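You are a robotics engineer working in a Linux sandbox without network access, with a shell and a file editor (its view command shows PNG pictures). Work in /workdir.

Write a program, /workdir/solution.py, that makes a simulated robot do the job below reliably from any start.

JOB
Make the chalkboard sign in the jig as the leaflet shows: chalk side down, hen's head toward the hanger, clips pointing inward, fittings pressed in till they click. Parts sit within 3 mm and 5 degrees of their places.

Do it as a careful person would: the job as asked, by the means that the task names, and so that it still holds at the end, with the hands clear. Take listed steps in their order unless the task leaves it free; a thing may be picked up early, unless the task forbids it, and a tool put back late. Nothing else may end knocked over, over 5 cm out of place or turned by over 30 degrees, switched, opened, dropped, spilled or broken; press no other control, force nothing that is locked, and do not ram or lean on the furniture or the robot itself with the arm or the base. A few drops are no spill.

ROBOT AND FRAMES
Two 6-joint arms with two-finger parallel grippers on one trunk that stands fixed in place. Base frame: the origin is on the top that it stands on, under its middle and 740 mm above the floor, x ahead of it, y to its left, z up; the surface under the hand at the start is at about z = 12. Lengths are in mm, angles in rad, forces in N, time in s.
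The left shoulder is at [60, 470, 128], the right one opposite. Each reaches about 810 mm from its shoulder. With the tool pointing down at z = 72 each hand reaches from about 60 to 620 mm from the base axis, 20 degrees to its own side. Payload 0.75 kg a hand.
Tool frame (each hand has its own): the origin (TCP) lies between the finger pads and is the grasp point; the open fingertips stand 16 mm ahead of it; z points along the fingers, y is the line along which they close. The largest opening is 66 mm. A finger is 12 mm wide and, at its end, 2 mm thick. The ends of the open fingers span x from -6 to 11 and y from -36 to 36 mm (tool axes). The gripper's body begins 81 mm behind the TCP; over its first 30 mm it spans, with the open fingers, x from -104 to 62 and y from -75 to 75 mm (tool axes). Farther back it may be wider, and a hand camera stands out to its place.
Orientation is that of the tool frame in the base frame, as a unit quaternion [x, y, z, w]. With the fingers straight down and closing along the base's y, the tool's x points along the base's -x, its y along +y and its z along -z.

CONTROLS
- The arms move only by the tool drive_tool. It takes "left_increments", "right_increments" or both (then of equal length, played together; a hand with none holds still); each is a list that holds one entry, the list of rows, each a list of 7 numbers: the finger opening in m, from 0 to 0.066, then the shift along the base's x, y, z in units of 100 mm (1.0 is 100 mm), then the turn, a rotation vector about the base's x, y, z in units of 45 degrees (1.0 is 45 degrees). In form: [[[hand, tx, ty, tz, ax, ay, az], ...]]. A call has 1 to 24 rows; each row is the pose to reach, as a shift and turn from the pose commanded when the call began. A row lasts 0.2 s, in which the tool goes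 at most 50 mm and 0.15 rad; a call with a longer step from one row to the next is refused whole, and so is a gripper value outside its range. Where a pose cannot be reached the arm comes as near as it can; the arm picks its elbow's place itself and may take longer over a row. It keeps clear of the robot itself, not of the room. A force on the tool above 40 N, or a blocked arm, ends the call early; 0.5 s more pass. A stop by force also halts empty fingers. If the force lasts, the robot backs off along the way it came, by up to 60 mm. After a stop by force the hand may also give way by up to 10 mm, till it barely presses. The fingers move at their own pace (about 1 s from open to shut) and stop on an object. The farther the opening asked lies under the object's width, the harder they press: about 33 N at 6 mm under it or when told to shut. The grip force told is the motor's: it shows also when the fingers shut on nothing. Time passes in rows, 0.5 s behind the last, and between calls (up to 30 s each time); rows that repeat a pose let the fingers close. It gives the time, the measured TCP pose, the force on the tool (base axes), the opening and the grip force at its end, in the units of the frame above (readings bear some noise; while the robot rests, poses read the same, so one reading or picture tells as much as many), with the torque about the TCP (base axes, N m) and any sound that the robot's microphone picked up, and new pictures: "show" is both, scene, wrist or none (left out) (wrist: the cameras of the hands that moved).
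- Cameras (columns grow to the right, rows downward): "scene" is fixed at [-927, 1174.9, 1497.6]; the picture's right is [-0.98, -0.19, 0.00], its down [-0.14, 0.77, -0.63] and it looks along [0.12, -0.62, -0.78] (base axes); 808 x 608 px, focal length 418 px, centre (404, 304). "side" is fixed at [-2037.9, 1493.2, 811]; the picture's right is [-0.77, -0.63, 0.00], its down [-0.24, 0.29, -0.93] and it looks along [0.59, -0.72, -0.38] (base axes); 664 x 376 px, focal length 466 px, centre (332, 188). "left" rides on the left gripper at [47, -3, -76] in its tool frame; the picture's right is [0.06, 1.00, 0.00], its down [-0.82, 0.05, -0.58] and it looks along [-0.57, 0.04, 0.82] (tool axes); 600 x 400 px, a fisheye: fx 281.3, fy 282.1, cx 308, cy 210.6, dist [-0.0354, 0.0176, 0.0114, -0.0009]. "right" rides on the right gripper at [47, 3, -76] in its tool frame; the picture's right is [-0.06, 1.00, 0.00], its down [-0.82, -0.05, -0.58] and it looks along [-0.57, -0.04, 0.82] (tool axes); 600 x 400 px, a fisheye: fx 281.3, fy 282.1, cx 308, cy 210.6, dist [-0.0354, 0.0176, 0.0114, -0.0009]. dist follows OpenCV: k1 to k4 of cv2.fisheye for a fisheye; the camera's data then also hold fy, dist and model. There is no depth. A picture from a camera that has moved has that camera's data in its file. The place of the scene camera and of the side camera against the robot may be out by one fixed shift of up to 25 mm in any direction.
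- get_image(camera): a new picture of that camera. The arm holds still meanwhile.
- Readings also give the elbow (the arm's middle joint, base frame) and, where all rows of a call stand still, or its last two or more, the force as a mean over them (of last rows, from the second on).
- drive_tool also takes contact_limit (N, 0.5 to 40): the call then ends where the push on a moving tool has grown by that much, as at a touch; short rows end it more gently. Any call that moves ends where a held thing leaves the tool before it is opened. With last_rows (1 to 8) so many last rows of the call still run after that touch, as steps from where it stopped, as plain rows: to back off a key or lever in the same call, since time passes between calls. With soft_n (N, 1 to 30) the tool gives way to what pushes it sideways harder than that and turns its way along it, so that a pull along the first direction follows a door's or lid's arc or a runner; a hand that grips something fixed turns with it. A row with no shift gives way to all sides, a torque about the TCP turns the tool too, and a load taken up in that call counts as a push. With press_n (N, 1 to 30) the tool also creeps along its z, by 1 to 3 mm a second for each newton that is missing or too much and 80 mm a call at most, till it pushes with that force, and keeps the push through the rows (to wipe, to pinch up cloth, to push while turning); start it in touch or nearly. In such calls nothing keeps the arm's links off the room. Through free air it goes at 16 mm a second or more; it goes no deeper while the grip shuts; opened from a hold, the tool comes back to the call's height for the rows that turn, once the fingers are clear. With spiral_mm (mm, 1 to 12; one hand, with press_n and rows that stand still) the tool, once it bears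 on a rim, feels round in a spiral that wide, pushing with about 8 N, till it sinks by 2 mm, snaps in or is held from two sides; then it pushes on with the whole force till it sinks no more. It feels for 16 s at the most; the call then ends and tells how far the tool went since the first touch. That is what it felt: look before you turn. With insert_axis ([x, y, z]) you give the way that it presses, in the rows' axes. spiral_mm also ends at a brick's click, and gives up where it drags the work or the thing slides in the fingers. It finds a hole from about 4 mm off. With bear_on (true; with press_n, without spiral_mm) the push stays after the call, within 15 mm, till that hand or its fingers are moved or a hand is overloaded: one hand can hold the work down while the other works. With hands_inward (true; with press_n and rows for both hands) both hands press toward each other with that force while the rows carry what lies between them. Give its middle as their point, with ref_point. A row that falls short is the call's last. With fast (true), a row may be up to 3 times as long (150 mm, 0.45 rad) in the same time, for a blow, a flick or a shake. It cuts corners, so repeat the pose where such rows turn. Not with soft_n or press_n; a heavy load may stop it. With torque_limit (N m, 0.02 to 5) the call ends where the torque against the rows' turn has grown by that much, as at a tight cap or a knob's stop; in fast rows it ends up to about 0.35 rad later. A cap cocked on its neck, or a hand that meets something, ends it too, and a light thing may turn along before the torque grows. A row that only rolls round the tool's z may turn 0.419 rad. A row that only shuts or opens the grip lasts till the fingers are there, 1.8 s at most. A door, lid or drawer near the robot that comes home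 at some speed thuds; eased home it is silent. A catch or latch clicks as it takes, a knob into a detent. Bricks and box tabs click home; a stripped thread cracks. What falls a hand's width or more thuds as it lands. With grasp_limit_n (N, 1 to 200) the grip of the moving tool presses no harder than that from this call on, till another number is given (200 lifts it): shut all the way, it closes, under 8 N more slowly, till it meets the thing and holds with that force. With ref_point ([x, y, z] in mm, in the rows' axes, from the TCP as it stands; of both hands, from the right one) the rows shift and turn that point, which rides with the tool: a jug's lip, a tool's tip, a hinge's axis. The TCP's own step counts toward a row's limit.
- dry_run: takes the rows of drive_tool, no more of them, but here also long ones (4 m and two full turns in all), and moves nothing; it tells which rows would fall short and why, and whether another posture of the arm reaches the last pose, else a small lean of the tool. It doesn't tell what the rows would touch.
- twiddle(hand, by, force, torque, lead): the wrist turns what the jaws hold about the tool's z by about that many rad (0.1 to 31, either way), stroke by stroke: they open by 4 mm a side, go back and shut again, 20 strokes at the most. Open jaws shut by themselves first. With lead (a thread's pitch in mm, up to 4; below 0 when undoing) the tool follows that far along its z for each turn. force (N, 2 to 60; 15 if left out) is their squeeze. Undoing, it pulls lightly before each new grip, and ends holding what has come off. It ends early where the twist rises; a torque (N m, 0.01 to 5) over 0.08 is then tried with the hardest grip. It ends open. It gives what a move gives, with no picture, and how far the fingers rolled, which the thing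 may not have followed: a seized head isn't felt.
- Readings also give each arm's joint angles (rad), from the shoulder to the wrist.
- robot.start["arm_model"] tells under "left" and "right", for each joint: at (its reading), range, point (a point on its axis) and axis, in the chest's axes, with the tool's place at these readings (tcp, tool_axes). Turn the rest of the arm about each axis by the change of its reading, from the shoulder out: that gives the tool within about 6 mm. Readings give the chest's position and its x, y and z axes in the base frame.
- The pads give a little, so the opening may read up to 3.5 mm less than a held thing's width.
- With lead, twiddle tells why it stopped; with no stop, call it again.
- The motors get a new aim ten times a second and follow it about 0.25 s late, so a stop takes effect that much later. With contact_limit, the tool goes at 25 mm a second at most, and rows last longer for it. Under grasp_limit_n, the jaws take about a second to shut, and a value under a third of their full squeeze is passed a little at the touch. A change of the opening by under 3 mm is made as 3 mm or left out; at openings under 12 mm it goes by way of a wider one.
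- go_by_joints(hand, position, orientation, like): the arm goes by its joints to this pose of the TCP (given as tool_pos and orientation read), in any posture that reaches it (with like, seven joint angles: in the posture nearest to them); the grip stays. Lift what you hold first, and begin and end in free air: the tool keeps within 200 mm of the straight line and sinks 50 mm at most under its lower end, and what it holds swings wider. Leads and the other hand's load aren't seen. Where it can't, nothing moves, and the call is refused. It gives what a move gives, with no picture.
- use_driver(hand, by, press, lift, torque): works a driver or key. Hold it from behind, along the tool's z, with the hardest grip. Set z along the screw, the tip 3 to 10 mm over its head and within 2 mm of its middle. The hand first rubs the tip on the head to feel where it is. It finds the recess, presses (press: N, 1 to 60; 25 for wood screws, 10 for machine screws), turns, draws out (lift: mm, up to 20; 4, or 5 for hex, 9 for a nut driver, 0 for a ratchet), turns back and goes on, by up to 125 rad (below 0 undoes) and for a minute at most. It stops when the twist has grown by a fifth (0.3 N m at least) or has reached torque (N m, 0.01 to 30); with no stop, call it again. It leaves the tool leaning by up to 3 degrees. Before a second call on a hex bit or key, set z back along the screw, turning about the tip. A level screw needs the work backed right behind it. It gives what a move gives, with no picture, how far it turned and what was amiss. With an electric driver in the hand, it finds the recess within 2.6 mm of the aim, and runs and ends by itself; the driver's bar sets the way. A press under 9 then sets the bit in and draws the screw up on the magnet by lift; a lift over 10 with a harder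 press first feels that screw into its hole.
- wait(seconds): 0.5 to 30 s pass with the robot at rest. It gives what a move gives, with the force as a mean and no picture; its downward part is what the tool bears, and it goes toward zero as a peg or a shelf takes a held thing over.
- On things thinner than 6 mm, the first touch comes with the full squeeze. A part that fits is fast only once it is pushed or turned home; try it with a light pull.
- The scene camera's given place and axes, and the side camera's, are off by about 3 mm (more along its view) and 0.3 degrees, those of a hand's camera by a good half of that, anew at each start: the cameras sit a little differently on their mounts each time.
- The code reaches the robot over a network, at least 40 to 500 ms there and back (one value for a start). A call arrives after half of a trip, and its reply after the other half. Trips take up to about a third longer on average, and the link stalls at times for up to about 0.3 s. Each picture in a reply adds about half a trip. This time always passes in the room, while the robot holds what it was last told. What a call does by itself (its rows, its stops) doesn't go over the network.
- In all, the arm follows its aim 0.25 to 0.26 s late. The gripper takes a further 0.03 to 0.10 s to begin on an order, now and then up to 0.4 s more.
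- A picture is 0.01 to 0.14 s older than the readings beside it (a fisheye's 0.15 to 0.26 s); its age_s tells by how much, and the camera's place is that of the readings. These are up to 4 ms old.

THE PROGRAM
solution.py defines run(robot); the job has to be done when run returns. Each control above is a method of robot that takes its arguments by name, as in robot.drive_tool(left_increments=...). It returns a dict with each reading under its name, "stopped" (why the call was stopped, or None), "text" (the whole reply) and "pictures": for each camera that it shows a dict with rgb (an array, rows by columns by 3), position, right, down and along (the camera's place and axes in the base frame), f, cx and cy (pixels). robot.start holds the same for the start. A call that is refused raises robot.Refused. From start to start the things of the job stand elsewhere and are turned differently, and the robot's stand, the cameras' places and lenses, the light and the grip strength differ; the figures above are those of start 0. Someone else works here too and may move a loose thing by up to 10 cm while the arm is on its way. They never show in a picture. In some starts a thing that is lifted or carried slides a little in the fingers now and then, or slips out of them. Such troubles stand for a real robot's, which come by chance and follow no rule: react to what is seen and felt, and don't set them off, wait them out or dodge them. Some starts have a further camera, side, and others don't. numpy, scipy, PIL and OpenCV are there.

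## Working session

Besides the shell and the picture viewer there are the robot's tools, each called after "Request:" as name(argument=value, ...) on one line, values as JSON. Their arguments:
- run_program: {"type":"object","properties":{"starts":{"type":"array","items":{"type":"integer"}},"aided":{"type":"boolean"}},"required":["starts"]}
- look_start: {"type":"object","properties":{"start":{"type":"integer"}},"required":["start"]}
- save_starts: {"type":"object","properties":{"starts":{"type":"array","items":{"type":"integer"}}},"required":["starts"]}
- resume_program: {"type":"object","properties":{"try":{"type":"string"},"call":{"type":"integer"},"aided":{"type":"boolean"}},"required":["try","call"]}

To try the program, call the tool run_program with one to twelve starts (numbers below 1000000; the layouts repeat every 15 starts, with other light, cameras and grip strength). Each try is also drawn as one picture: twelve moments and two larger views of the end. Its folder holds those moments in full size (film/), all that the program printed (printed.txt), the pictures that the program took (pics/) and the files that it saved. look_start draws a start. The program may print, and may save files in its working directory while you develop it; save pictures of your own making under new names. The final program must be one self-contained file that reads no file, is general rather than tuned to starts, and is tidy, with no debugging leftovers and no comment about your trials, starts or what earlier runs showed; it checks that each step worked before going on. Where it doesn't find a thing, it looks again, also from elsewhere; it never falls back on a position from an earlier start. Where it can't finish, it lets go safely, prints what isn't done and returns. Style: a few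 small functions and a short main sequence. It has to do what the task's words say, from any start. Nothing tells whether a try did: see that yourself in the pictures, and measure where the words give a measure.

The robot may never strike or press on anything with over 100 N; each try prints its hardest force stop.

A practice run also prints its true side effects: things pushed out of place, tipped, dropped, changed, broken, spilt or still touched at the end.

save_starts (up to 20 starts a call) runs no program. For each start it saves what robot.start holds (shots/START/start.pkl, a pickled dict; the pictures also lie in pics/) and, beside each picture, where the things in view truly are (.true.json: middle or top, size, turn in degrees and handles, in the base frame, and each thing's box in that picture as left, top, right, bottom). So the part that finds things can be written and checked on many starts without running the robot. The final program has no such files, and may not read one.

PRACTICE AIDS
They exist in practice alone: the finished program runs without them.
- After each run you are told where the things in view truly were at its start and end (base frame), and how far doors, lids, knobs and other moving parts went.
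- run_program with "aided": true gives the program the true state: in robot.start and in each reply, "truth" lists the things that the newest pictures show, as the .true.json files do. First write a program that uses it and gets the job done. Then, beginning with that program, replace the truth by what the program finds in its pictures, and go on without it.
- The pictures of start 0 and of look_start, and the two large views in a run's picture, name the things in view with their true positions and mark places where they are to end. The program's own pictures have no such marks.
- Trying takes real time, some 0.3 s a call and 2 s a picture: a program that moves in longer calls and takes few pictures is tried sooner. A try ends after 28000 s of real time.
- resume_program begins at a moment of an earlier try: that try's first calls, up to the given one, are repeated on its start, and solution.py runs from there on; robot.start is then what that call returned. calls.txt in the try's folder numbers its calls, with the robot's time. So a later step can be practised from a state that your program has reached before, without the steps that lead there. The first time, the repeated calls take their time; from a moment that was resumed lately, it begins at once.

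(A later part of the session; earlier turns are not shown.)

```bash
cd /workdir && cat src/d_camera.py src/e_arm.py
```

```text
# ---------------------------------------------------------------- pictures

FAR = 5000


class Lens:
    """A fisheye lens."""

    def __init__(self, picture):
        self.focal, self.centre = np.array([picture['f'], picture['fy']]), np.array([picture['cx'], picture['cy']])
        self.angles = np.linspace(0, 2, 2000)
        self.radii = self.angles * np.polyval([*picture['dist'][::-1], 1], self.angles ** 2)
        self.all_rays = self.rays(np.dstack(np.indices(picture['rgb'].shape[:2])[::-1]))

    def project(self, points):
        across = np.hypot(points[..., 0], points[..., 1]) + 1e-9
        radius = np.interp(np.arctan2(across, points[..., 2]), self.angles, self.radii)
        return points[..., :2] * (radius / across)[..., None] * self.focal + self.centre

    def rays(self, pixels):
        flat = (pixels - self.centre) / self.focal
        angle = np.interp(norm(flat, axis=-1, keepdims=True), self.radii, self.angles)
        return np.concatenate([unit(flat) * np.sin(angle), np.cos(angle)], -1)


def sample(image, pixels):
    """An image's values at a two-dimensional array of pixels."""
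    return cv2.remap(image, pixels.astype(np.float32), None, cv2.INTER_LINEAR).astype(np.float32)


def ramp(value, zero, one):
    return np.clip((value - zero) / (one - zero), 0, 1)


def grown(mask, pixels):
    return cv2.dilate(mask.astype(np.uint8), cv2.getStructuringElement(cv2.MORPH_ELLIPSE, (2 * pixels + 1,) * 2)) > 0


def material(name, rgb, grey):
    """How well each pixel suits a material, from 0 to 1; grey is the bare table's colour."""
    red, green, blue = (np.log(rgb + np.float32(5)) - np.log(grey + 5, dtype=np.float32)).transpose(2, 0, 1)
    redness, yellowness = red - green, green - blue
    warm, brass = ramp(redness + yellowness, 0.1, 0.3), ramp(yellowness, 0.36, 0.52)
    reddish = ramp(redness - yellowness, -0.04, 0.04)
    if name == 'dark':
        around = cv2.resize(cv2.medianBlur(rgb[::4, ::4, 2].copy(), 25), rgb.shape[1::-1])
        return ramp((rgb[..., 2] + 5.0) / (around + 5.0), 0.85, 0.6) * (1 - warm)
    if name == 'paper':
        return cv2.morphologyEx(ramp(blue, 0.1, 0.3) * (1 - warm), cv2.MORPH_CLOSE, np.ones((9, 9)))
    if name == 'finger':
        return ramp(rgb.max(2).astype(np.float32), 110, 70)
    return {'green': ramp(redness, -0.1, -0.25), 'black': ramp(np.maximum(red, blue), -0.2, -0.55), 'warm': warm,
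            'wood': warm * (1 - reddish) * (1 - brass), 'red': ramp(redness, 0.05, 0.13) * reddish, 'brass': brass * (1 - reddish)}[name]


class View:
    """A picture from a hand camera."""

    def __init__(self, arm, picture):
        self.arm, self.lens, self.opening, self.joints = arm, arm.lens, arm.width, arm.joints
        self.camera = arm.tool() @ arm.camera
        self.rgb = cv2.GaussianBlur(picture['rgb'], (0, 0), 0.7)
        fingers = self.cover(finger_solids(self.opening), arm.tool())
        self.free = ~grown(fingers, 4) & (self.lens.all_rays[..., 2] > 0.52)
        self.colours, self.traces, self.depth = {}, {}, np.full(self.free.shape, FAR, np.uint16)

    def project(self, points):
        return self.lens.project(carry(inv(self.camera), points))

    def onto(self, pixels, height):
        """Where these pixels lie on a level plane."""
        rays = self.lens.rays(pixels) @ self.camera[:3, :3].T
        return self.camera[:3, 3] + rays * (height - self.camera[2, 3]) / np.minimum(rays[..., 2:], -1e-3)

    def cover(self, clouds, place):
        """The pixels covered by convex clouds of points."""
        mask = np.zeros(self.rgb.shape[:2], np.uint8)
        for cloud in clouds:
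            pixels = np.rint(16 * self.project(carry(place, cloud))).astype(np.int32)
            cv2.fillConvexPoly(mask, cv2.convexHull(pixels), 1, shift=4)
        return mask > 0

    def colour(self, name):
        if name not in self.colours:
            self.colours[name] = np.uint8(255 * material(name, self.rgb, self.arm.grey))
        return self.colours[name]

    def blobs(self, name, least):
        _, _, stats, middles = cv2.connectedComponentsWithStats(np.uint8((self.colour(name) > 128) & self.free))
        return middles[1:][stats[1:, cv2.CC_STAT_AREA] >= least]

    def trace(self, thing):
        """The numbers of the pixels that a thing covers, and how far off it is at each."""
        key = thing.kind, thing.place.tobytes()
        if key not in self.traces:
            local, shape = inv(thing.place) @ self.camera, thing.kind.shape
            spots = np.flatnonzero(self.cover(shape.clouds, thing.place) & self.free)
            reach = shape.hit(local[:3, 3], self.lens.all_rays.reshape(-1, 3)[spots] @ local[:3, :3].T)
            self.traces[key] = np.int32(spots), np.uint16(np.minimum(reach, FAR))
        return self.traces[key]

    def expect(self, things, colour=None):
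        """Notes how far off the known things are, and gives the pixels where they account for a colour."""
        self.depth[:] = FAR
        alike = np.zeros_like(self.free)
        for thing in things:
            spots, reach = self.trace(thing)
            nearer = reach < self.depth.ravel()[spots]
            alike.put(spots[nearer], colour in thing.kind.colours)
            self.depth.put(spots[nearer], reach[nearer])
        return grown(alike, 2)

    def unhidden(self, points, pixels, slack):
        return sample(self.depth, pixels) + slack > norm(points - self.camera[:3, 3], axis=-1)

    def signs(self, colour, things):
        """For each pixel: 1 where it shows a colour that no known thing accounts for, -1 where not, 0 if in doubt."""
        signs = (self.colour(colour) / np.float32(127.5) - 1) * self.free
        signs[self.expect(things, colour) & (signs > -0.8)] = 0
        return signs

    def votes(self, points, colour, things):
        pixels = self.project(points)
        return sample(self.signs(colour, things), pixels) * self.unhidden(points, pixels, 6)


def match_edges(kind, place, view, reach, usable):
    """For the edge points of a thing: the point, the edge found near it in the picture, its normal, its weight."""
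    points, across, outline = kind.shape.edges((inv(place) @ view.camera)[:3, 3])
    pixels = view.project(carry(place, points))
    normals = unit(view.project(carry(place, points + 0.2 * across)) - pixels)
    steps = np.arange(-reach - 2, reach + 2.01, 0.5)
    lines = pixels[:, None] + normals[:, None] * steps[:, None]
    rgb, colour = sample(view.rgb, lines), sample(view.colour(kind.colour), lines) / 255
    shown = sample(usable.view(np.uint8), lines)[:, 4:-4] > 0
    contrast = norm(rgb[:, 4:-2] - rgb[:, 2:-4], axis=2)
    before, peak, after = contrast[:, :-2], contrast[:, 1:-1], contrast[:, 2:]
    suits = colour[:, :-8] * np.where(outline[:, None], 1 - 0.6 * colour[:, 8:], 0.5 * colour[:, 8:])
    merit = peak / (peak + 12) * (peak > 5) * (peak >= before) * (peak >= after) * suits * shown
    best = np.arange(len(points)), (merit * np.exp(-0.5 * (steps[4:-4] / reach) ** 2)).argmax(1)
    offset = steps[4:-4][best[1]] + 0.25 * (before - after)[best] / np.minimum((before + after - 2 * peak)[best], -1e-3)
    found = pixels + normals * np.clip(offset, -reach, reach)[:, None]
    keep = shown[:, len(steps) // 2 - 4] & np.ravel(view.unhidden(carry(place, points), pixels[None], 3))
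    return points[keep], found[keep], normals[keep], merit[best][keep]


def fit(kind, guess, views, spread, reaches=(6, 4, 2.5, 1.5), usable=None):
    """Draws a guessed pose onto the edges in the views. Gives the pose, the share of edges met and its information."""
    place, prior = guess, np.diag(1 / np.square(spread))
    nudges = np.vstack([np.zeros(6), 1e-4 * np.eye(6)])
    for reach in reaches:
        matches = [match_edges(kind, place, view, reach, usable(view) if usable else view.free) for view in views]
        merit = np.concatenate([match[3] for match in matches])
        for _ in range(4):
            near = moved(place, nudges)
            errors = np.hstack([((view.project(carry(near, points)) - found) * normals).sum(-1)
                                for view, (points, found, normals, _) in zip(views, matches)])
            slopes = (errors[1:] - errors[0]) / 1e-4
            weighted = slopes * merit / (1 + (4 * errors[0] / reach) ** 2)
            information = weighted @ slopes.T
            place = moved(place, -np.linalg.solve(information + prior, weighted @ errors[0] + prior @ gap(guess, place)))
    return place, np.sum((merit > 0.08) * np.exp(-errors[0] ** 2)) / (len(merit) + 10), information


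# ---------------------------------------------------------------- the arms

LINKS = pose([(0, 0, 0), (0, 0, 0), (59.55, 0, 300), (0, 0, 200), (0, 0, 100), (0, 0, 200)])
AXES = Z, Y, Y, Z, Y, Z
LOWEST, HIGHEST = np.array([[-2.2, -1.2, 0.66, -2.7, 0.3, -2.92], [2.2, 1.15, 2.75, 2.7, 2.05, 2.92]])
PLAY = np.array([2.5, 11, 6, 2, 4, 1.5]) / 1000
STIFFNESS = np.array([75, 280, 245, 45, 120, 25]) * 1000
DOWN = spin(Y, np.pi)
FINGERTIP = np.array([3, 0, 16])
FINGER = np.array([(-72, -26, 19, 4, 26), (-50, -27, 25, 4, 28), (-30, -23, 17, 3, 22),
                   (-12, -11.9, 13.7, 2.8, 14), (16, -1.8, 8.2, 0, 1.75)])
HAND = np.vstack([box((-30, -6, 17), np.linspace(-76, 76, 11), (-73, -95)), box((40, 62), (-18, 0, 18), (-73, -92)),
                  box(np.linspace(-115, -45, 6), (-22, 0, 22), (-97, -135)),
                  *(ring(0, 0, 40, z, 8) for z in range(-225, -105, 23))])
SLEEVE = np.vstack([ring(0, 0, 35, z, 6) for z in range(0, 300, 25)])


def frames(joints):
    """The poses of an arm's links from its shoulder."""
    out = [np.eye(4)]
    for number, (link, axis) in enumerate(zip(LINKS, AXES)):
        out.append(out[-1] @ link @ spin(axis, joints[..., number]))
    return out[1:]


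def solve(tool):
    """The joint angles for a pose of the tool from the shoulder, and whether the arm is long enough."""
    upper, crook = np.hypot(300, 59.55), np.arctan2(59.55, 300)
    x, y, z = np.moveaxis(tool[..., :3, 3] - 200 * tool[..., :3, 2], -1, 0)
    cosine = (x * x + y * y + z * z - upper ** 2 - 300 ** 2) / (600 * upper)
    waist, bend = np.arctan2(y, x), np.arccos(np.clip(cosine, -1, 1))
    lean = np.arctan2(np.hypot(x, y), z) - np.arctan2(300 * np.sin(bend), upper + 300 * np.cos(bend))
    wrist = spin(Y, -lean - bend) @ spin(Z, -waist) @ tool
    return np.stack([waist, lean - crook, bend + crook, np.arctan2(wrist[..., 1, 2], wrist[..., 0, 2]),
                     np.arccos(np.clip(wrist[..., 2, 2], -1, 1)),
                     np.arctan2(wrist[..., 2, 1], -wrist[..., 2, 0])], -1), cosine < 1


def finger_points(opening, depths):
    """Points round both fingers at these depths along the tool, as [finger, point, xyz]."""
    out = []
    for z in depths:
        x0, x1, y0, y1 = (np.interp(z, FINGER[:, 0], column) for column in FINGER.T[1:])
        out += [box(np.linspace(x0, x1, 3), (opening / 2 + y0, opening / 2 + y1), [z])]
    return np.vstack(out) * np.array([[(1, 1, 1)], [(1, -1, 1)]])


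def finger_solids(opening):
    depths = np.r_[np.linspace(-72, -12, 9), 2, 16]
    return [solid for pair in zip(depths, depths[1:]) for solid in finger_points(opening, pair)]


class Arm:
    """One arm. Its poses are true ones: the errors of its readings are fitted and taken out."""
    ERROR_SIZES = np.r_[0.008, 0.008, 0.015, 0.05, 0.05, 0.05, 8, 8, 8, 0.015, 0.015, 0.015, 2, 2, 4, 0.005, 0.005, 0.005]

    def __init__(self, cell, name, side):
        self.cell, self.name, self.side = cell, name, side
        picture = cell.readings['pictures'][name]
        camera = pose(picture['position'])
        camera[:3, :3] = np.c_[picture['right'], picture['down'], picture['along']]
        self.shoulder, self.mount = pose((60, 470 * side, 128)), inv(self.told) @ camera
        self.lens, self.grey = Lens(picture), np.full(3, 120)
        self.lag, self.strain, self.opening, self.load, self.hold = np.zeros(6), 0, 66, None, pose()
        self.set_errors(np.zeros(18))

    def set_errors(self, errors):
        self.errors, scaled = errors, errors * self.ERROR_SIZES
        self.offsets, self.base, self.camera = scaled[:6], moved(self.shoulder, scaled[6:12]), moved(self.mount, scaled[12:])

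    def read(self, what):
        return self.cell.readings[f'{self.name}_{what}']

    @property
    def width(self):
        return self.read('gripper_width')

    @property
    def told(self):
        return pose(self.read('tool_pos'), Rotation.from_quat(self.read('orientation')).as_rotvec())

    @property
    def joints(self):
        return solve(inv(self.shoulder) @ self.told)[0]

    def tool(self, joints=None):
        return self.base @ frames((self.joints if joints is None else joints) + self.offsets)[-1]

    def reach(self, tools):
        """The joint readings at these poses, and which of them are well within the arm's range."""
        joints = solve(inv(self.base) @ tools)[0] - self.offsets
        return joints, np.all((joints > LOWEST) & (joints < HIGHEST), -1)

    def room(self, joints, relief, opening, load=None):
        """How freely the arm stands at each of these postures: 0 not at all, 1 barely, 2 well, 3 amply."""
        links = frames(joints + self.offsets)
        tips = finger_points(opening, (16, 11, 6, 0, -8, -18)).reshape(-1, 3)
        tips = carry(self.base @ links[5], tips if load is None else np.vstack([tips, load]))
        hand = np.vstack([HAND, *finger_points(opening, (-30, -44, -58))])
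        body = np.concatenate([carry(self.base @ links[5], hand), carry(self.base @ links[2], SLEEVE),
                               carry(self.base @ links[1], SLEEVE[42:])], -2)
        return sum((relief.over(tips, level) > 0) & (relief.over(body, level + 2) > 0) for level in range(3))

    def play(self, path, strains=None):
        """Drives through postures, a row each, leading every joint by as much as its friction holds it back."""
        for first in range(0, len(path), 24):
            last = self.joints
            start, aims, self.strain = frames(last + self.lag + self.strain)[-1], [], 0
            for joints in path[first:first + 24]:
                self.lag = np.where(abs(joints - last) > 0.0015, np.sign(joints - last) * PLAY, self.lag)
                last = np.where((joints - last) * self.lag < 0, last, joints)
                aims.append(last + self.lag)
            aims = np.array(aims) + (0 if strains is None else strains)
            self.drive(gap(start, frames(aims)[-1]) / np.repeat([100, 45 * DEG], 3))
            self.strain = 0 if strains is None else aims[-1] - self.lag - self.joints

    def drive(self, steps):
        rows = np.c_[np.full(len(steps), self.opening / 1000), steps].tolist()
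        self.cell.readings = self.cell.robot.drive_tool(**{f'{self.name}_increments': [rows]})
        self.cell.heard += self.cell.readings['text']
        if self.cell.readings['stopped']:
            raise Trouble(f"the {self.name} arm was stopped ({self.cell.readings['stopped']})")

    def paced(self, path, stride):
        """Thins a dense path of postures to rows of at most this length."""
        tools = self.tool(path)
        steps = gap(tools[:-1], tools[1:])
        rows = np.r_[0, np.maximum(norm(steps[:, :3], axis=1) / stride, norm(steps[:, 3:], axis=1) / 0.1).cumsum()]
        marks = np.linspace(0, rows[-1], int(rows[-1]) + 2)[1:]
        return np.array([np.interp(np.r_[marks, marks[-1]], rows, joint) for joint in path.T]).T

    def glide(self, goal, stride=12):
        """Moves the tool along a straight line."""
        start = self.tool()
        line = moved(start, np.linspace(0, 1, 20)[:, None] * gap(start, goal))
        self.play(self.paced(self.reach(line)[0], stride))

    def settle(self, goal, back=18 * Z, within=0.6):
        """Comes onto a pose, always from the same side so that friction acts alike, till little is left over."""
        aim = goal
        for _ in range(6):
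            end, away = self.reach(np.array([aim, pose(back) @ aim]))[0]
            away += np.where(away - end < -0.002, -0.006, 0.006)
            shares = np.array([0.75, 0.55, 0.38, 0.24, 0.13, 0.05, 0, 0])[:, None]
            self.play(np.vstack([self.paced(np.array([self.joints, away]), 14), end + shares * (away - end)]))
            error = gap(self.tool(), goal)
            debug(' settle', _, -error / np.repeat([1, DEG], 3), self.read('contact_force'))
            error[3:5] *= norm(error[3:5]) > 0.9 * DEG
            size = norm(error * (1, 1, 0.4, 25, 25, 25))
            if size < within:
                break
            aim, within = moved(self.tool(), error * (1 if size > 1.5 else 0.7)), within + 0.08

    @property
    def held(self):
        """The pose of the part in the hand."""
        return self.tool() @ self.hold

    def tool_for(self, place):
        """The tool's pose that puts the part in the hand at a place."""
        return place @ inv(self.hold)

    def lower(self, height):
        """Lowers the part in the hand straight to a height, or till it rests on something; gives how much is left."""
        for limit in 30, 3:
            left = self.held[2, 3] - height
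            if left > 0.5:
                line = pose(np.outer(np.linspace(0, -min(left, limit), 5), Z)) @ self.tool()
                self.play(self.paced(self.reach(line)[0], 2.5), self.strain)
                debug(' lower', self.held[:3, 3] - height * Z, self.read('contact_force'))
        return self.held[2, 3] - height

    def push(self, goal, force):
        """Moves toward a pose against what is in the way, with the soft joints set to bear straight down by a force."""
        start, end = self.joints, self.reach(goal)[0]
        tips = carry(frames(end + np.vstack([np.zeros(6), 1e-4 * np.eye(6)]))[-1], FINGERTIP[None])[:, 0, 2]
        strain = -force * (tips[1:] - tips[0]) / 1e-4 / STIFFNESS
        shares = np.minimum(np.arange(1, 8) / 5, 1)[:, None]
        self.play(start + shares * (end - start), self.strain + shares * (strain - self.strain))

    def relax(self):
        self.push(self.tool(), 0)

    def raised(self, joints, height):
        tool = pose(height * Z) @ frames(joints)[-1]
        wrist = tool[:3, 3] - 200 * tool[:3, 2]
        tool[:2, 3] -= unit(wrist[:2]) * max(0, norm(wrist[:2]) - np.sqrt(max(1e4, 588 ** 2 - wrist[2] ** 2)))
        return np.clip(solve(tool)[0], LOWEST - 0.05, HIGHEST + 0.05) if height else joints

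    def travel(self, goal):
        """Moves the tool to a pose by the shortest of several ways that keeps clear of everything."""
        relief, start, end = self.cell.relief(self.load), self.joints, self.reach(goal)[0]
        load = carry(self.hold, self.load.kind.shape.points[::5]) if self.load else None
        lifts, home = (0, 30, 70, 130, 200, 280), self.reach(self.rest)[0]
        ways = [np.array([start, self.raised(start, a), self.raised(end, b), end]) for a, b in product(lifts, lifts)]
        ways += [np.insert(way, 2, np.c_[way[1:3, 0], [home[1:5]] * 2, way[1:3, 5]], 0) for way in ways]
        best, best_lack = None, np.inf
        for way in sorted(ways, key=lambda way: norm(np.diff(way, axis=0) * (5, 5, 4, 2, 2, 0.5), axis=1).sum()):
            path = self.paced(np.vstack([np.linspace(a, b, 30) for a, b in zip(way, way[1:])]), 8)
            lack = np.array([1000, 10, 1, 0])[self.room(path, relief, self.width, load)].sum()
            if lack < best_lack:
                best, best_lack = np.vstack([start, path]), lack
            if lack == 0:
                break
        self.play(self.paced(best, 26))

    @property
    def rest(self):
        return pose((330, 500 * self.side, 250)) @ DOWN

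    def grip(self, opening):
        self.opening = min(66, opening)
        self.drive(np.zeros((2, 6)))

    def look(self):
        return View(self, self.cell.robot.get_image(camera=self.name)['pictures'][self.name])


class Cell:
    """The robot and all that is known of its table."""

    def __init__(self, robot):
        self.robot, self.readings, self.heard = robot, robot.start, ''
        self.arms = Arm(self, 'left', 1), Arm(self, 'right', -1)
        self.things = [Thing(TRUNK, pose())] + [Thing(ARM_BASE, pose((60, 470 * arm.side, 0))) for arm in self.arms]
        self.jig, self.views = None, []

    def others(self, thing):
        return [other for other in self.things if other is not thing]

    def relief(self, without=None):
        return Relief(self.others(without))

    def use(self, arm):
        """Takes the other arm out of this one's way."""
        for other in self.arms:
            if other is not arm and not other.load and norm(gap(other.tool(), other.rest)[:3]) > 40:
                other.travel(other.rest)
        return arm
```

```bash
cd /workdir && cat src/f_survey.py src/g_fittings.py
```

```text
# ---------------------------------------------------------------- looking round

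LEANS = np.array([(0, 0, 0)] + [(lean * np.cos(a), lean * np.sin(a), 0)
                                for lean in (0.3, 0.6) for a in np.arange(8) * 45 * DEG])
ATTITUDES = (pose(turn=LEANS)[:, None] @ spin(Z, np.arange(12) * 30 * DEG) @ DOWN).reshape(-1, 4, 4)
CELL = 4
TABLE = np.dstack(np.meshgrid(np.arange(-100, 780, CELL), np.arange(-900, 940, CELL), 0.0, indexing='ij'))
ON_TABLE = (TABLE[..., 0] > -30) & (TABLE[..., 0] < 700)
UNSEEN = Kind('unseen things', [box((120, 480), (-900, 900), (0, 150)), box((520, 800), (-900, 900), (0, 270))], 'none', 40)


def viewpoints(arm, point, distance, relief):
    """Tool poses from which the hand's camera sees a point past the fingers, and the joint angles there."""
    tools = ATTITUDES.copy()
    tools[:, :3, 3] = point - tools[:, :3, :3] @ (arm.camera[:3, 3] + distance * unit(np.array([-0.25, 0, 1])))
    joints, good = arm.reach(tools)
    good[good] = arm.room(joints[good], relief, 66) == 3
    return tools[good], joints[good]


def look_at(cell, point, earlier=(), near=140):
    """A picture of a point from close by, and from another side than the earlier pictures."""
    relief, options = cell.relief(), []
    for arm, distance in product([arm for arm in cell.arms if not arm.load], near + np.array([0, 50, 120, 200])):
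        for tool, joints in zip(*viewpoints(arm, point, distance, relief)):
            sight = (tool @ arm.camera)[:3, 3] - point
            hidden = relief.over(point + 14 * Z + np.linspace(0.1, 1, 60)[:, None] * sight, 2) < 0
            apart = min([norm(unit(sight) - unit(view.camera[:3, 3] - point)) for view in earlier] + [0.75])
            effort = 0.08 * norm(joints - arm.joints) + 0.3 * any(view.arm is not arm for view in earlier)
            options.append((apart + 0.5 * unit(sight)[2] - distance / 250 - effort - hidden, arm, tool))
    if not options:
        raise Trouble('no camera gets near enough')
    _, arm, tool = max(options, key=lambda option: option[0])
    cell.use(arm).travel(tool)
    if arm.width < 64:
        arm.grip(66)
    return arm.look()


def look_round(cell, point, count, near):
    views = []
    for _ in range(count):
        views.append(look_at(cell, point, views, near))
    return views


def sweep(cell, arm, height):
    """Pictures of the arm's side of the table from high up."""
    cell.use(arm)
    for radius, roll, bearings in ((260, 0, (-20, 15, 50, 80)), (400, 0, (60, 35, 10, -15)), (340, 150, (0, 35, 70))):
        for bearing in bearings:
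            ahead = pose((60, 470 * arm.side, height)) @ spin(Z, -arm.side * bearing * DEG) @ pose(radius * X)
            arm.travel(ahead @ spin(Z, arm.side * roll * DEG) @ DOWN)
            cell.views.append(arm.look())
    arm.grey = table_grey([view for view in cell.views if view.arm is arm])


def table_grey(views):
    colours = []
    for view in views:
        pixels = view.project(TABLE[::4, ::4])
        colours.append(sample(view.rgb, pixels)[sample(view.free.view(np.uint8), pixels) > 0])
    logs = np.log(np.vstack(colours) + 5)
    for tolerance in 0.2, 0.1, 0.05:
        tint = logs[:, 0] - logs[:, 2]
        logs = logs[abs(tint - np.median(tint)) < tolerance]
    return np.exp(logs.mean(0)) - 5


def sight_jig(view):
    """The jig's pose as one picture has it, and the information on that pose; None if too little of it shows."""
    blocks = np.array([solid.mean(0) for solid in BLOCKS.shape.solids])
    pixels = view.blobs('green', 25)
    if len(pixels) < 5:
        return None
    seen = view.onto(pixels, blocks[0, 2])
    turns = spin(Z, np.arange(-40, 41, 4) * DEG)
    places = np.repeat(turns, len(seen) * len(blocks), 0)
    places[:, :3, 3] = (seen[:, None] - carry(turns, blocks)[:, None]).reshape(-1, 3)
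    distances = norm(seen[:, None] - carry(places, blocks)[:, None], axis=-1)
    best = np.exp(-distances.min(2) ** 2 / 200).sum(1).argmax()
    met = distances[best].min(1) < 18
    if met.sum() < 5:
        return None
    pairs, spread = blocks[distances[best].argmin(1)[met]], np.repeat([30, 0.1], 3)
    step = least_squares(lambda x: np.r_[(view.project(carry(moved(places[best], x), pairs)) - pixels[met]).ravel(),
                                         x / spread], np.zeros(6), loss='soft_l1').x
    place, share, information = fit(BLOCKS, moved(places[best], step), [view], spread)
    return (view, inv(view.camera) @ place, information) if share > 0.4 else None


def sight_fingers(arm, views):
    """Where the camera sits on the hand, from the fingertips in its pictures."""
    tips = Kind('fingertips', list(finger_points(views[0].opening, (-12, 16))), 'finger', 1.5)
    found = []
    for view in views:
        tool = arm.tool(view.joints)
        near_tips = grown(view.cover(finger_points(view.opening, (0, 16)), tool), 14)
        place, share, _ = fit(tips, tool, [view], np.repeat([5, 1e-4], 3), (12, 8, 5, 3, 2), lambda _: near_tips)
        found.append((inv(place) @ view.camera)[:3, 3])
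    return np.median(found, 0)


def calibrate(cell, sightings):
    """Fits the jig's pose and both arms' errors to the sightings of the jig."""
    cameras = [sight_fingers(arm, [view for view in cell.views if view.arm is arm][-7:]) for arm in cell.arms]
    floor = np.diag(np.repeat([0.5, 0.002], 3) ** 2)
    groups = []
    for arm in cell.arms:
        own = [(view.joints, local, np.linalg.cholesky(inv(inv(information) + floor)).T)
               for view, local, information in sightings if view.arm is arm]
        groups.append([np.array(column) for column in zip(*own)])

    def misfit(x):
        cell.jig, out = pose((*x[36:38], 0), x[38] * Z), [x[:36]]
        for arm, errors, camera, (joints, local, weights) in zip(cell.arms, x[:36].reshape(2, 18), cameras, groups):
            arm.set_errors(errors)
            out += [np.einsum('nij,nj->ni', weights, gap(cell.jig, arm.tool(joints) @ arm.camera @ local)).ravel(),
                    (arm.camera[:3, 3] - camera) / 0.2]
        return np.concatenate(out)

    middle = np.median([(view.camera @ local)[:2, 3] for view, local, _ in sightings], 0)
    sol = least_squares(misfit, np.r_[cell.arms[0].errors, cell.arms[1].errors, middle, 0], loss='soft_l1', f_scale=2)
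    misfit(sol.x)
    debug('calibrate', len(sightings), np.sqrt(np.mean(sol.fun[36:] ** 2)), sol.x[36:], cameras, sol.x[:36])
    for view in cell.views:
        view.camera = view.arm.tool(view.joints) @ view.arm.camera


def circle_jig(cell, arm, count, distances):
    """Looks at the jig from postures that differ as much as they can from those used so far."""
    relief = cell.relief()
    aims = carry(cell.jig, box((-40, 40), (-50, 50), [20]))
    tools, joints = (np.concatenate(column) for column in zip(*(
        viewpoints(arm, aim, distance, relief) for aim, distance in product(aims, distances))))
    used, chosen = [view.joints for view in cell.views if view.arm is arm], []
    for _ in range(count):
        chosen.append(norm((joints[:, None] - used) * (2, 2, 2, 2, 2, 0.7), axis=2).min(1).argmax())
        used.append(joints[chosen[-1]])
    for index in sorted(chosen, key=lambda index: joints[index, 5]):
        cell.use(arm).travel(tools[index])
        cell.views.append(arm.look())
    return cell.views[-count:]


def colour_map(views, things, colour, heights):
    """Over the table, at each of some heights: how far the views agree on a colour, and how many saw the spot."""
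    points = np.vstack([TABLE + np.multiply.outer(height, Z) for height in heights])
    total = count = 0
    for view in views:
        votes = view.votes(points, colour, things)
        total, count = total + votes, count + abs(votes)
    return np.split(total / (count + 0.3), len(heights)), np.split(count, len(heights))


def match_plan(kind, maps, heights, turns, zone):
    """How well, and at which pose within a zone, a large thing's sections best match the colour maps."""
    half = int(norm(kind.shape.points, axis=1).max() / CELL) + 5
    around = CELL * np.dstack(np.mgrid[-half:half + 1, -half:half + 1, :1])
    best = -np.inf, None
    for turn in turns:
        score = np.where(zone, 0.0, -9.0)
        for colours, height in zip(maps, heights):
            section = carry(inv(turn), around.reshape(-1, 3) + (0.1, 0.1, height))
            inside = kind.shape.holds(section).reshape(around.shape[:2])
            border = grown(inside, 4) & ~grown(inside, 1)
            kernel = inside / inside.sum() - 0.5 * border / border.sum()
            score += cv2.filter2D(colours, -1, kernel, borderType=cv2.BORDER_CONSTANT) / len(heights)
        if score.max() > best[0]:
            best = score.max(), pose(TABLE.reshape(-1, 3)[score.argmax()]) @ turn
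    return best


def within(point, radius):
    return norm(TABLE[..., :2] - point[:2], axis=2) < radius


def best_views(views, kind, place, count=8):
    """The pictures that show most of a thing."""
    points = carry(place, kind.shape.points)[None]

    def worth(view):
        pixels = view.project(points)
        shown = sample(view.free.view(np.uint8), pixels) * view.unhidden(points, pixels, 5)
        return shown.mean() / norm(points.mean(1) - view.camera[:3, 3]) ** 0.5
    return sorted(views, key=worth)[-count:]


LEVEL = 10, 10, 1e-3, 1e-5, 1e-5, 0.1


def find_large(cell, kind, heights, zone, swing=12, doubt=(0, 0, 0)):
    """Finds a large thing that stands level in a zone; its edges are tried along the way in which it is in doubt."""
    turns = pose(-cell.jig[:3, 3]) @ cell.jig @ spin(Z, np.arange(-swing, swing + 1, 4) * DEG)
    score, guess = match_plan(kind, colour_map(cell.views, cell.things, kind.colour, heights)[0], heights, turns, zone)
    if score < 0.2:
        debug('none', kind.name, score)
        return None
    views, count = best_views(cell.views, kind, guess), int(norm(doubt) / 10)
    place, share, _ = max((fit(kind, guess @ pose(np.multiply(doubt, step / max(count, 1))), views, LEVEL, (8, 5, 3))
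                           for step in range(-count, count + 1)), key=lambda result: result[1])
    debug('large', kind.name, score, share, gap(guess, place)[[0, 1, 5]], inv(cell.jig) @ place)
    cell.things.append(Thing(kind, place))
    return cell.things[-1]


def find_bench(cell):
    """Finds what stands round the jig."""
    cell.things += [Thing(kind, cell.jig) for kind in (PLATE, BLOCKS, NEIGHBOURS)]
    jig = cell.jig[:3, 3]
    tray = find_large(cell, TRAY, [15], within(jig, 600))
    stand = find_large(cell, STAND, [24], within(tray.middle, 300), doubt=30 * X)
    cell.things.append(Thing(BOARD, stand.place @ pose(78 * Z, 90 * DEG * Y)))
    rack = find_large(cell, RACK, [15, 70], within(tray.middle, 450), doubt=20 * Y)
    if rack:
        find_large(cell, POST, [15, 70], within(rack.middle, 250), swing=0)
    find_large(cell, LEAFLET, [3], within(jig, 400) & (TABLE[..., 0] > jig[0]), doubt=100 * Y)


# ---------------------------------------------------------------- finding the small parts

UPS = spin(Y, np.arccos(np.linspace(1, -1, 130))) @ spin(Z, 2.4 * np.arange(130))
ALL_TURNS = (spin(Z, np.arange(20) * 18 * DEG)[:, None] @ UPS).reshape(-1, 4, 4)
SIGHTS = (spin(Y, np.arccos(np.linspace(1, -1, 400))) @ spin(Z, 2.4 * np.arange(400)))[:, 2, :3]
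SLOPES = 12


def spots(cell, kind, views, zone):
    """Where in a zone the views show something of a fitting's colour that isn't known yet, likeliest first."""
    heights = np.array([7, 15, 23, 31, 41, 49])
    points = TABLE + heights[:, None, None, None] * Z
    clear = cell.relief().over(points[..., None, :], 0)
    maps = np.array([cv2.blur(level, (3, 3)) for level in colour_map(views, cell.things, kind.colour, heights)[0]])
    maps *= zone & (clear > 0) & (clear < 22)
    while maps.max() > 0.15:
        spot = points.reshape(-1, 3)[maps.argmax()]
        for _ in range(4):
            blob = np.maximum(maps - maps.max() / 2, 0) * within(spot, kind.shape.radius + 6)
            spot = np.tensordot(blob, points, 3) / blob.sum()
        maps *= ~within(spot, kind.shape.radius + 4) & (maps < maps.max())
        yield spot


@cache
def aspects(kind):
    """For each direction of sight: points on the edges that show, the way across each, and its weight."""
    out = []
    for sight in SIGHTS:
        points, across, outline = kind.shape.edges(kind.shape.middle + 140 * sight)
        along = kind.shape.tangents[norm(kind.shape.points - points[:, None], axis=2).argmin(1)]
        lengths = (norm(np.cross(along, sight), axis=1) * np.where(outline, 1, 0.5)).cumsum()
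        chosen = np.searchsorted(lengths, (np.arange(64) + 0.5) / 64 * lengths[-1])
        out.append((points[chosen], across[chosen], lengths[-1]))
    return [np.array(column) for column in zip(*out)]


def sharp_edges(view, colour):
    """For each slope, a picture of where sharp edges with that slope border on a colour. Soft shadows drop out."""
    rgb = np.sqrt(view.rgb + np.float32(5))
    fine, coarse = ([cv2.Sobel(cv2.GaussianBlur(rgb, (0, 0), blur), -1, *order) for order in ((1, 0), (0, 1))]
                    for blur in (0.8, 3))
    grain = np.median(norm(fine[0], axis=2)[view.free]) + 0.3
    weight = view.free * (0.5 + cv2.dilate(view.colour(colour), np.ones((5, 5))) / 510)
    out = []
    for c, s in ring(0, 0, 1, 0, 2 * SLOPES)[:SLOPES, :2]:
        across, along, soft = (norm(a * x + b * y, axis=2) for (x, y), a, b in ((fine, c, s), (fine, -s, c), (coarse, c, s)))
        out.append(ramp(across - along - soft, 0.5 * grain, 3 * grain) * weight)
    return np.float32(out)


def spread(edges, pixels):
    """Lets each edge count, less and less, up to some pixels away."""
    return np.array([cv2.GaussianBlur(cv2.dilate(layer, np.ones((2 * pixels + 1,) * 2)), (0, 0), 0.5 + pixels / 2)
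                     for layer in edges])


def best_shifts(kind, places, shifts, views, edges):
    """Each pose moved by that shift which lays its edges best on those in the views; best poses first."""
    points, across, lengths = aspects(kind)
    scores, middle = np.zeros((len(places), len(shifts))), places[:, :3, 3].mean(0)
    for view, layers in zip(views, edges):
        aspect = (((inv(places) @ view.camera)[:, :3, 3] - kind.shape.middle) @ SIGHTS.T).argmax(1)
        pixels = view.project(carry(places, points[aspect]))
        normals = view.project(carry(places, points[aspect] + across[aspect])) - pixels
        slopes = np.rint(np.arctan2(normals[..., 1], normals[..., 0]) * SLOPES / np.pi) % SLOPES
        strides = np.array([1, layers.shape[2]])
        cells = np.int32(slopes * layers[0].size + np.rint(pixels) @ strides)
        for number, offset in enumerate(np.int32(np.rint(view.project(middle + shifts) - view.project(middle)) @ strides)):
            scores[:, number] += (layers.take(cells + offset, mode='clip').mean(1) - 0.3) * lengths[aspect]
    order = np.argsort(-scores.max(1))
    return (pose(shifts[scores.argmax(1)]) @ places)[order], scores.max(1)[order]


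def recognise(kind, point, views, reach=7.5):
    """The pose of a fitting near a point, in whatever way it lies, and the share of its edges that the views bear out."""
    random, centring = np.random.default_rng(0), pose(-np.median(kind.shape.points, 0))
    edges = [sharp_edges(view, kind.colour) for view in views]
    steps = np.arange(-reach, reach + 1, 3)
    places, scores = best_shifts(kind, pose(point) @ ALL_TURNS @ centring, box(steps, steps, steps[abs(steps) < 0.7 * reach]),
                                 views, [spread(layers, 2) for layers in edges])
    for keep, turn, pixels in (200, 0.12, 2), (120, 0.1, 1), (60, 0.06, 1), (30, 0.04, 0):
        tries = places[:keep, None] @ inv(centring) @ pose(turn=turn * random.normal(size=(keep, 24, 3))) @ centring
        steps = np.array([-1, 0, 1]) * (0.5 + 0.4 * pixels)
        places, scores = best_shifts(kind, np.vstack([places[:keep], *tries]), box(steps, steps, steps),
                                     views, [spread(layers, pixels) for layers in edges])
        distinct = np.sort(np.unique(np.rint(places[:, :2, :3] / (3 * turn)), axis=0, return_index=True)[1])
        places = places[distinct][carry(places[distinct], kind.shape.points[::9])[..., 2].min(1) > -5]
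    fits = [fit(kind, place, views, np.repeat([3, 0.2], 3), (3, 2, 2)) for place in places[:8]]
    return max(fits, key=lambda result: result[1])[:2]


def find_fittings(cell, kind, count, views, zone):
    """Finds up to so many fittings of a kind that aren't known yet."""
    found = []
    for spot in islice(spots(cell, kind, views, zone), count + 6):
        nearest = best_views(views, kind, pose(spot), 3)
        place, share = recognise(kind, spot, nearest)
        if share < 0.5:
            place, share = recognise(kind, spot, nearest, 15)
        debug('spot', kind.name, spot, place, share)
        if share > 0.25 and all(norm(gap(place, other)[:3]) > 10 for _, other in found):
            found.append((share, place))
        if sum(share > 0.5 for share, _ in found) == count:
            break
    return [Thing(kind, place) for _, place in sorted(found, key=lambda item: -item[0])[:count]]


def find_hole(view, point, reach=4):
    """The place of a hole in a rail's top near a point, and how clearly it shows."""
    steps = np.arange(-reach - 6, reach + 6.1, 0.25)
    points = point + np.dstack(np.meshgrid(steps, steps, 0))
    pixels = view.project(points)
    shown = sample(view.free.view(np.uint8), pixels) * view.unhidden(points, pixels, 5)
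    light = np.log(sample(view.rgb, pixels)[..., 0] + 10)
    radii = np.hypot(*np.mgrid[-6:6.1:0.25, -6:6.1:0.25])
    means, shares = [], []
    for part in radii < 3.2, (radii > 3.6) & (radii < 5.5):
        kernel = np.float32(part / part.sum())
        shares.append(cv2.matchTemplate(shown, kernel, cv2.TM_CCORR))
        means.append(cv2.matchTemplate(light * shown, kernel, cv2.TM_CCORR) / np.maximum(shares[-1], 0.01))
    contrast = (means[1] - means[0]) * (np.min(shares, 0) > 0.6)
    return points[24:-24, 24:-24].reshape(-1, 3)[contrast.argmax()], contrast.max()


def hanger_holes(rail, views):
    """How clearly a rail shows the two holes for the hanger."""
    holes = carry(rail.place, box((-21, 21), [-5.4], [22]))
    return np.median([find_hole(view, hole)[1] for view in best_views(views, rail.kind, rail.place, 3) for hole in holes])
```

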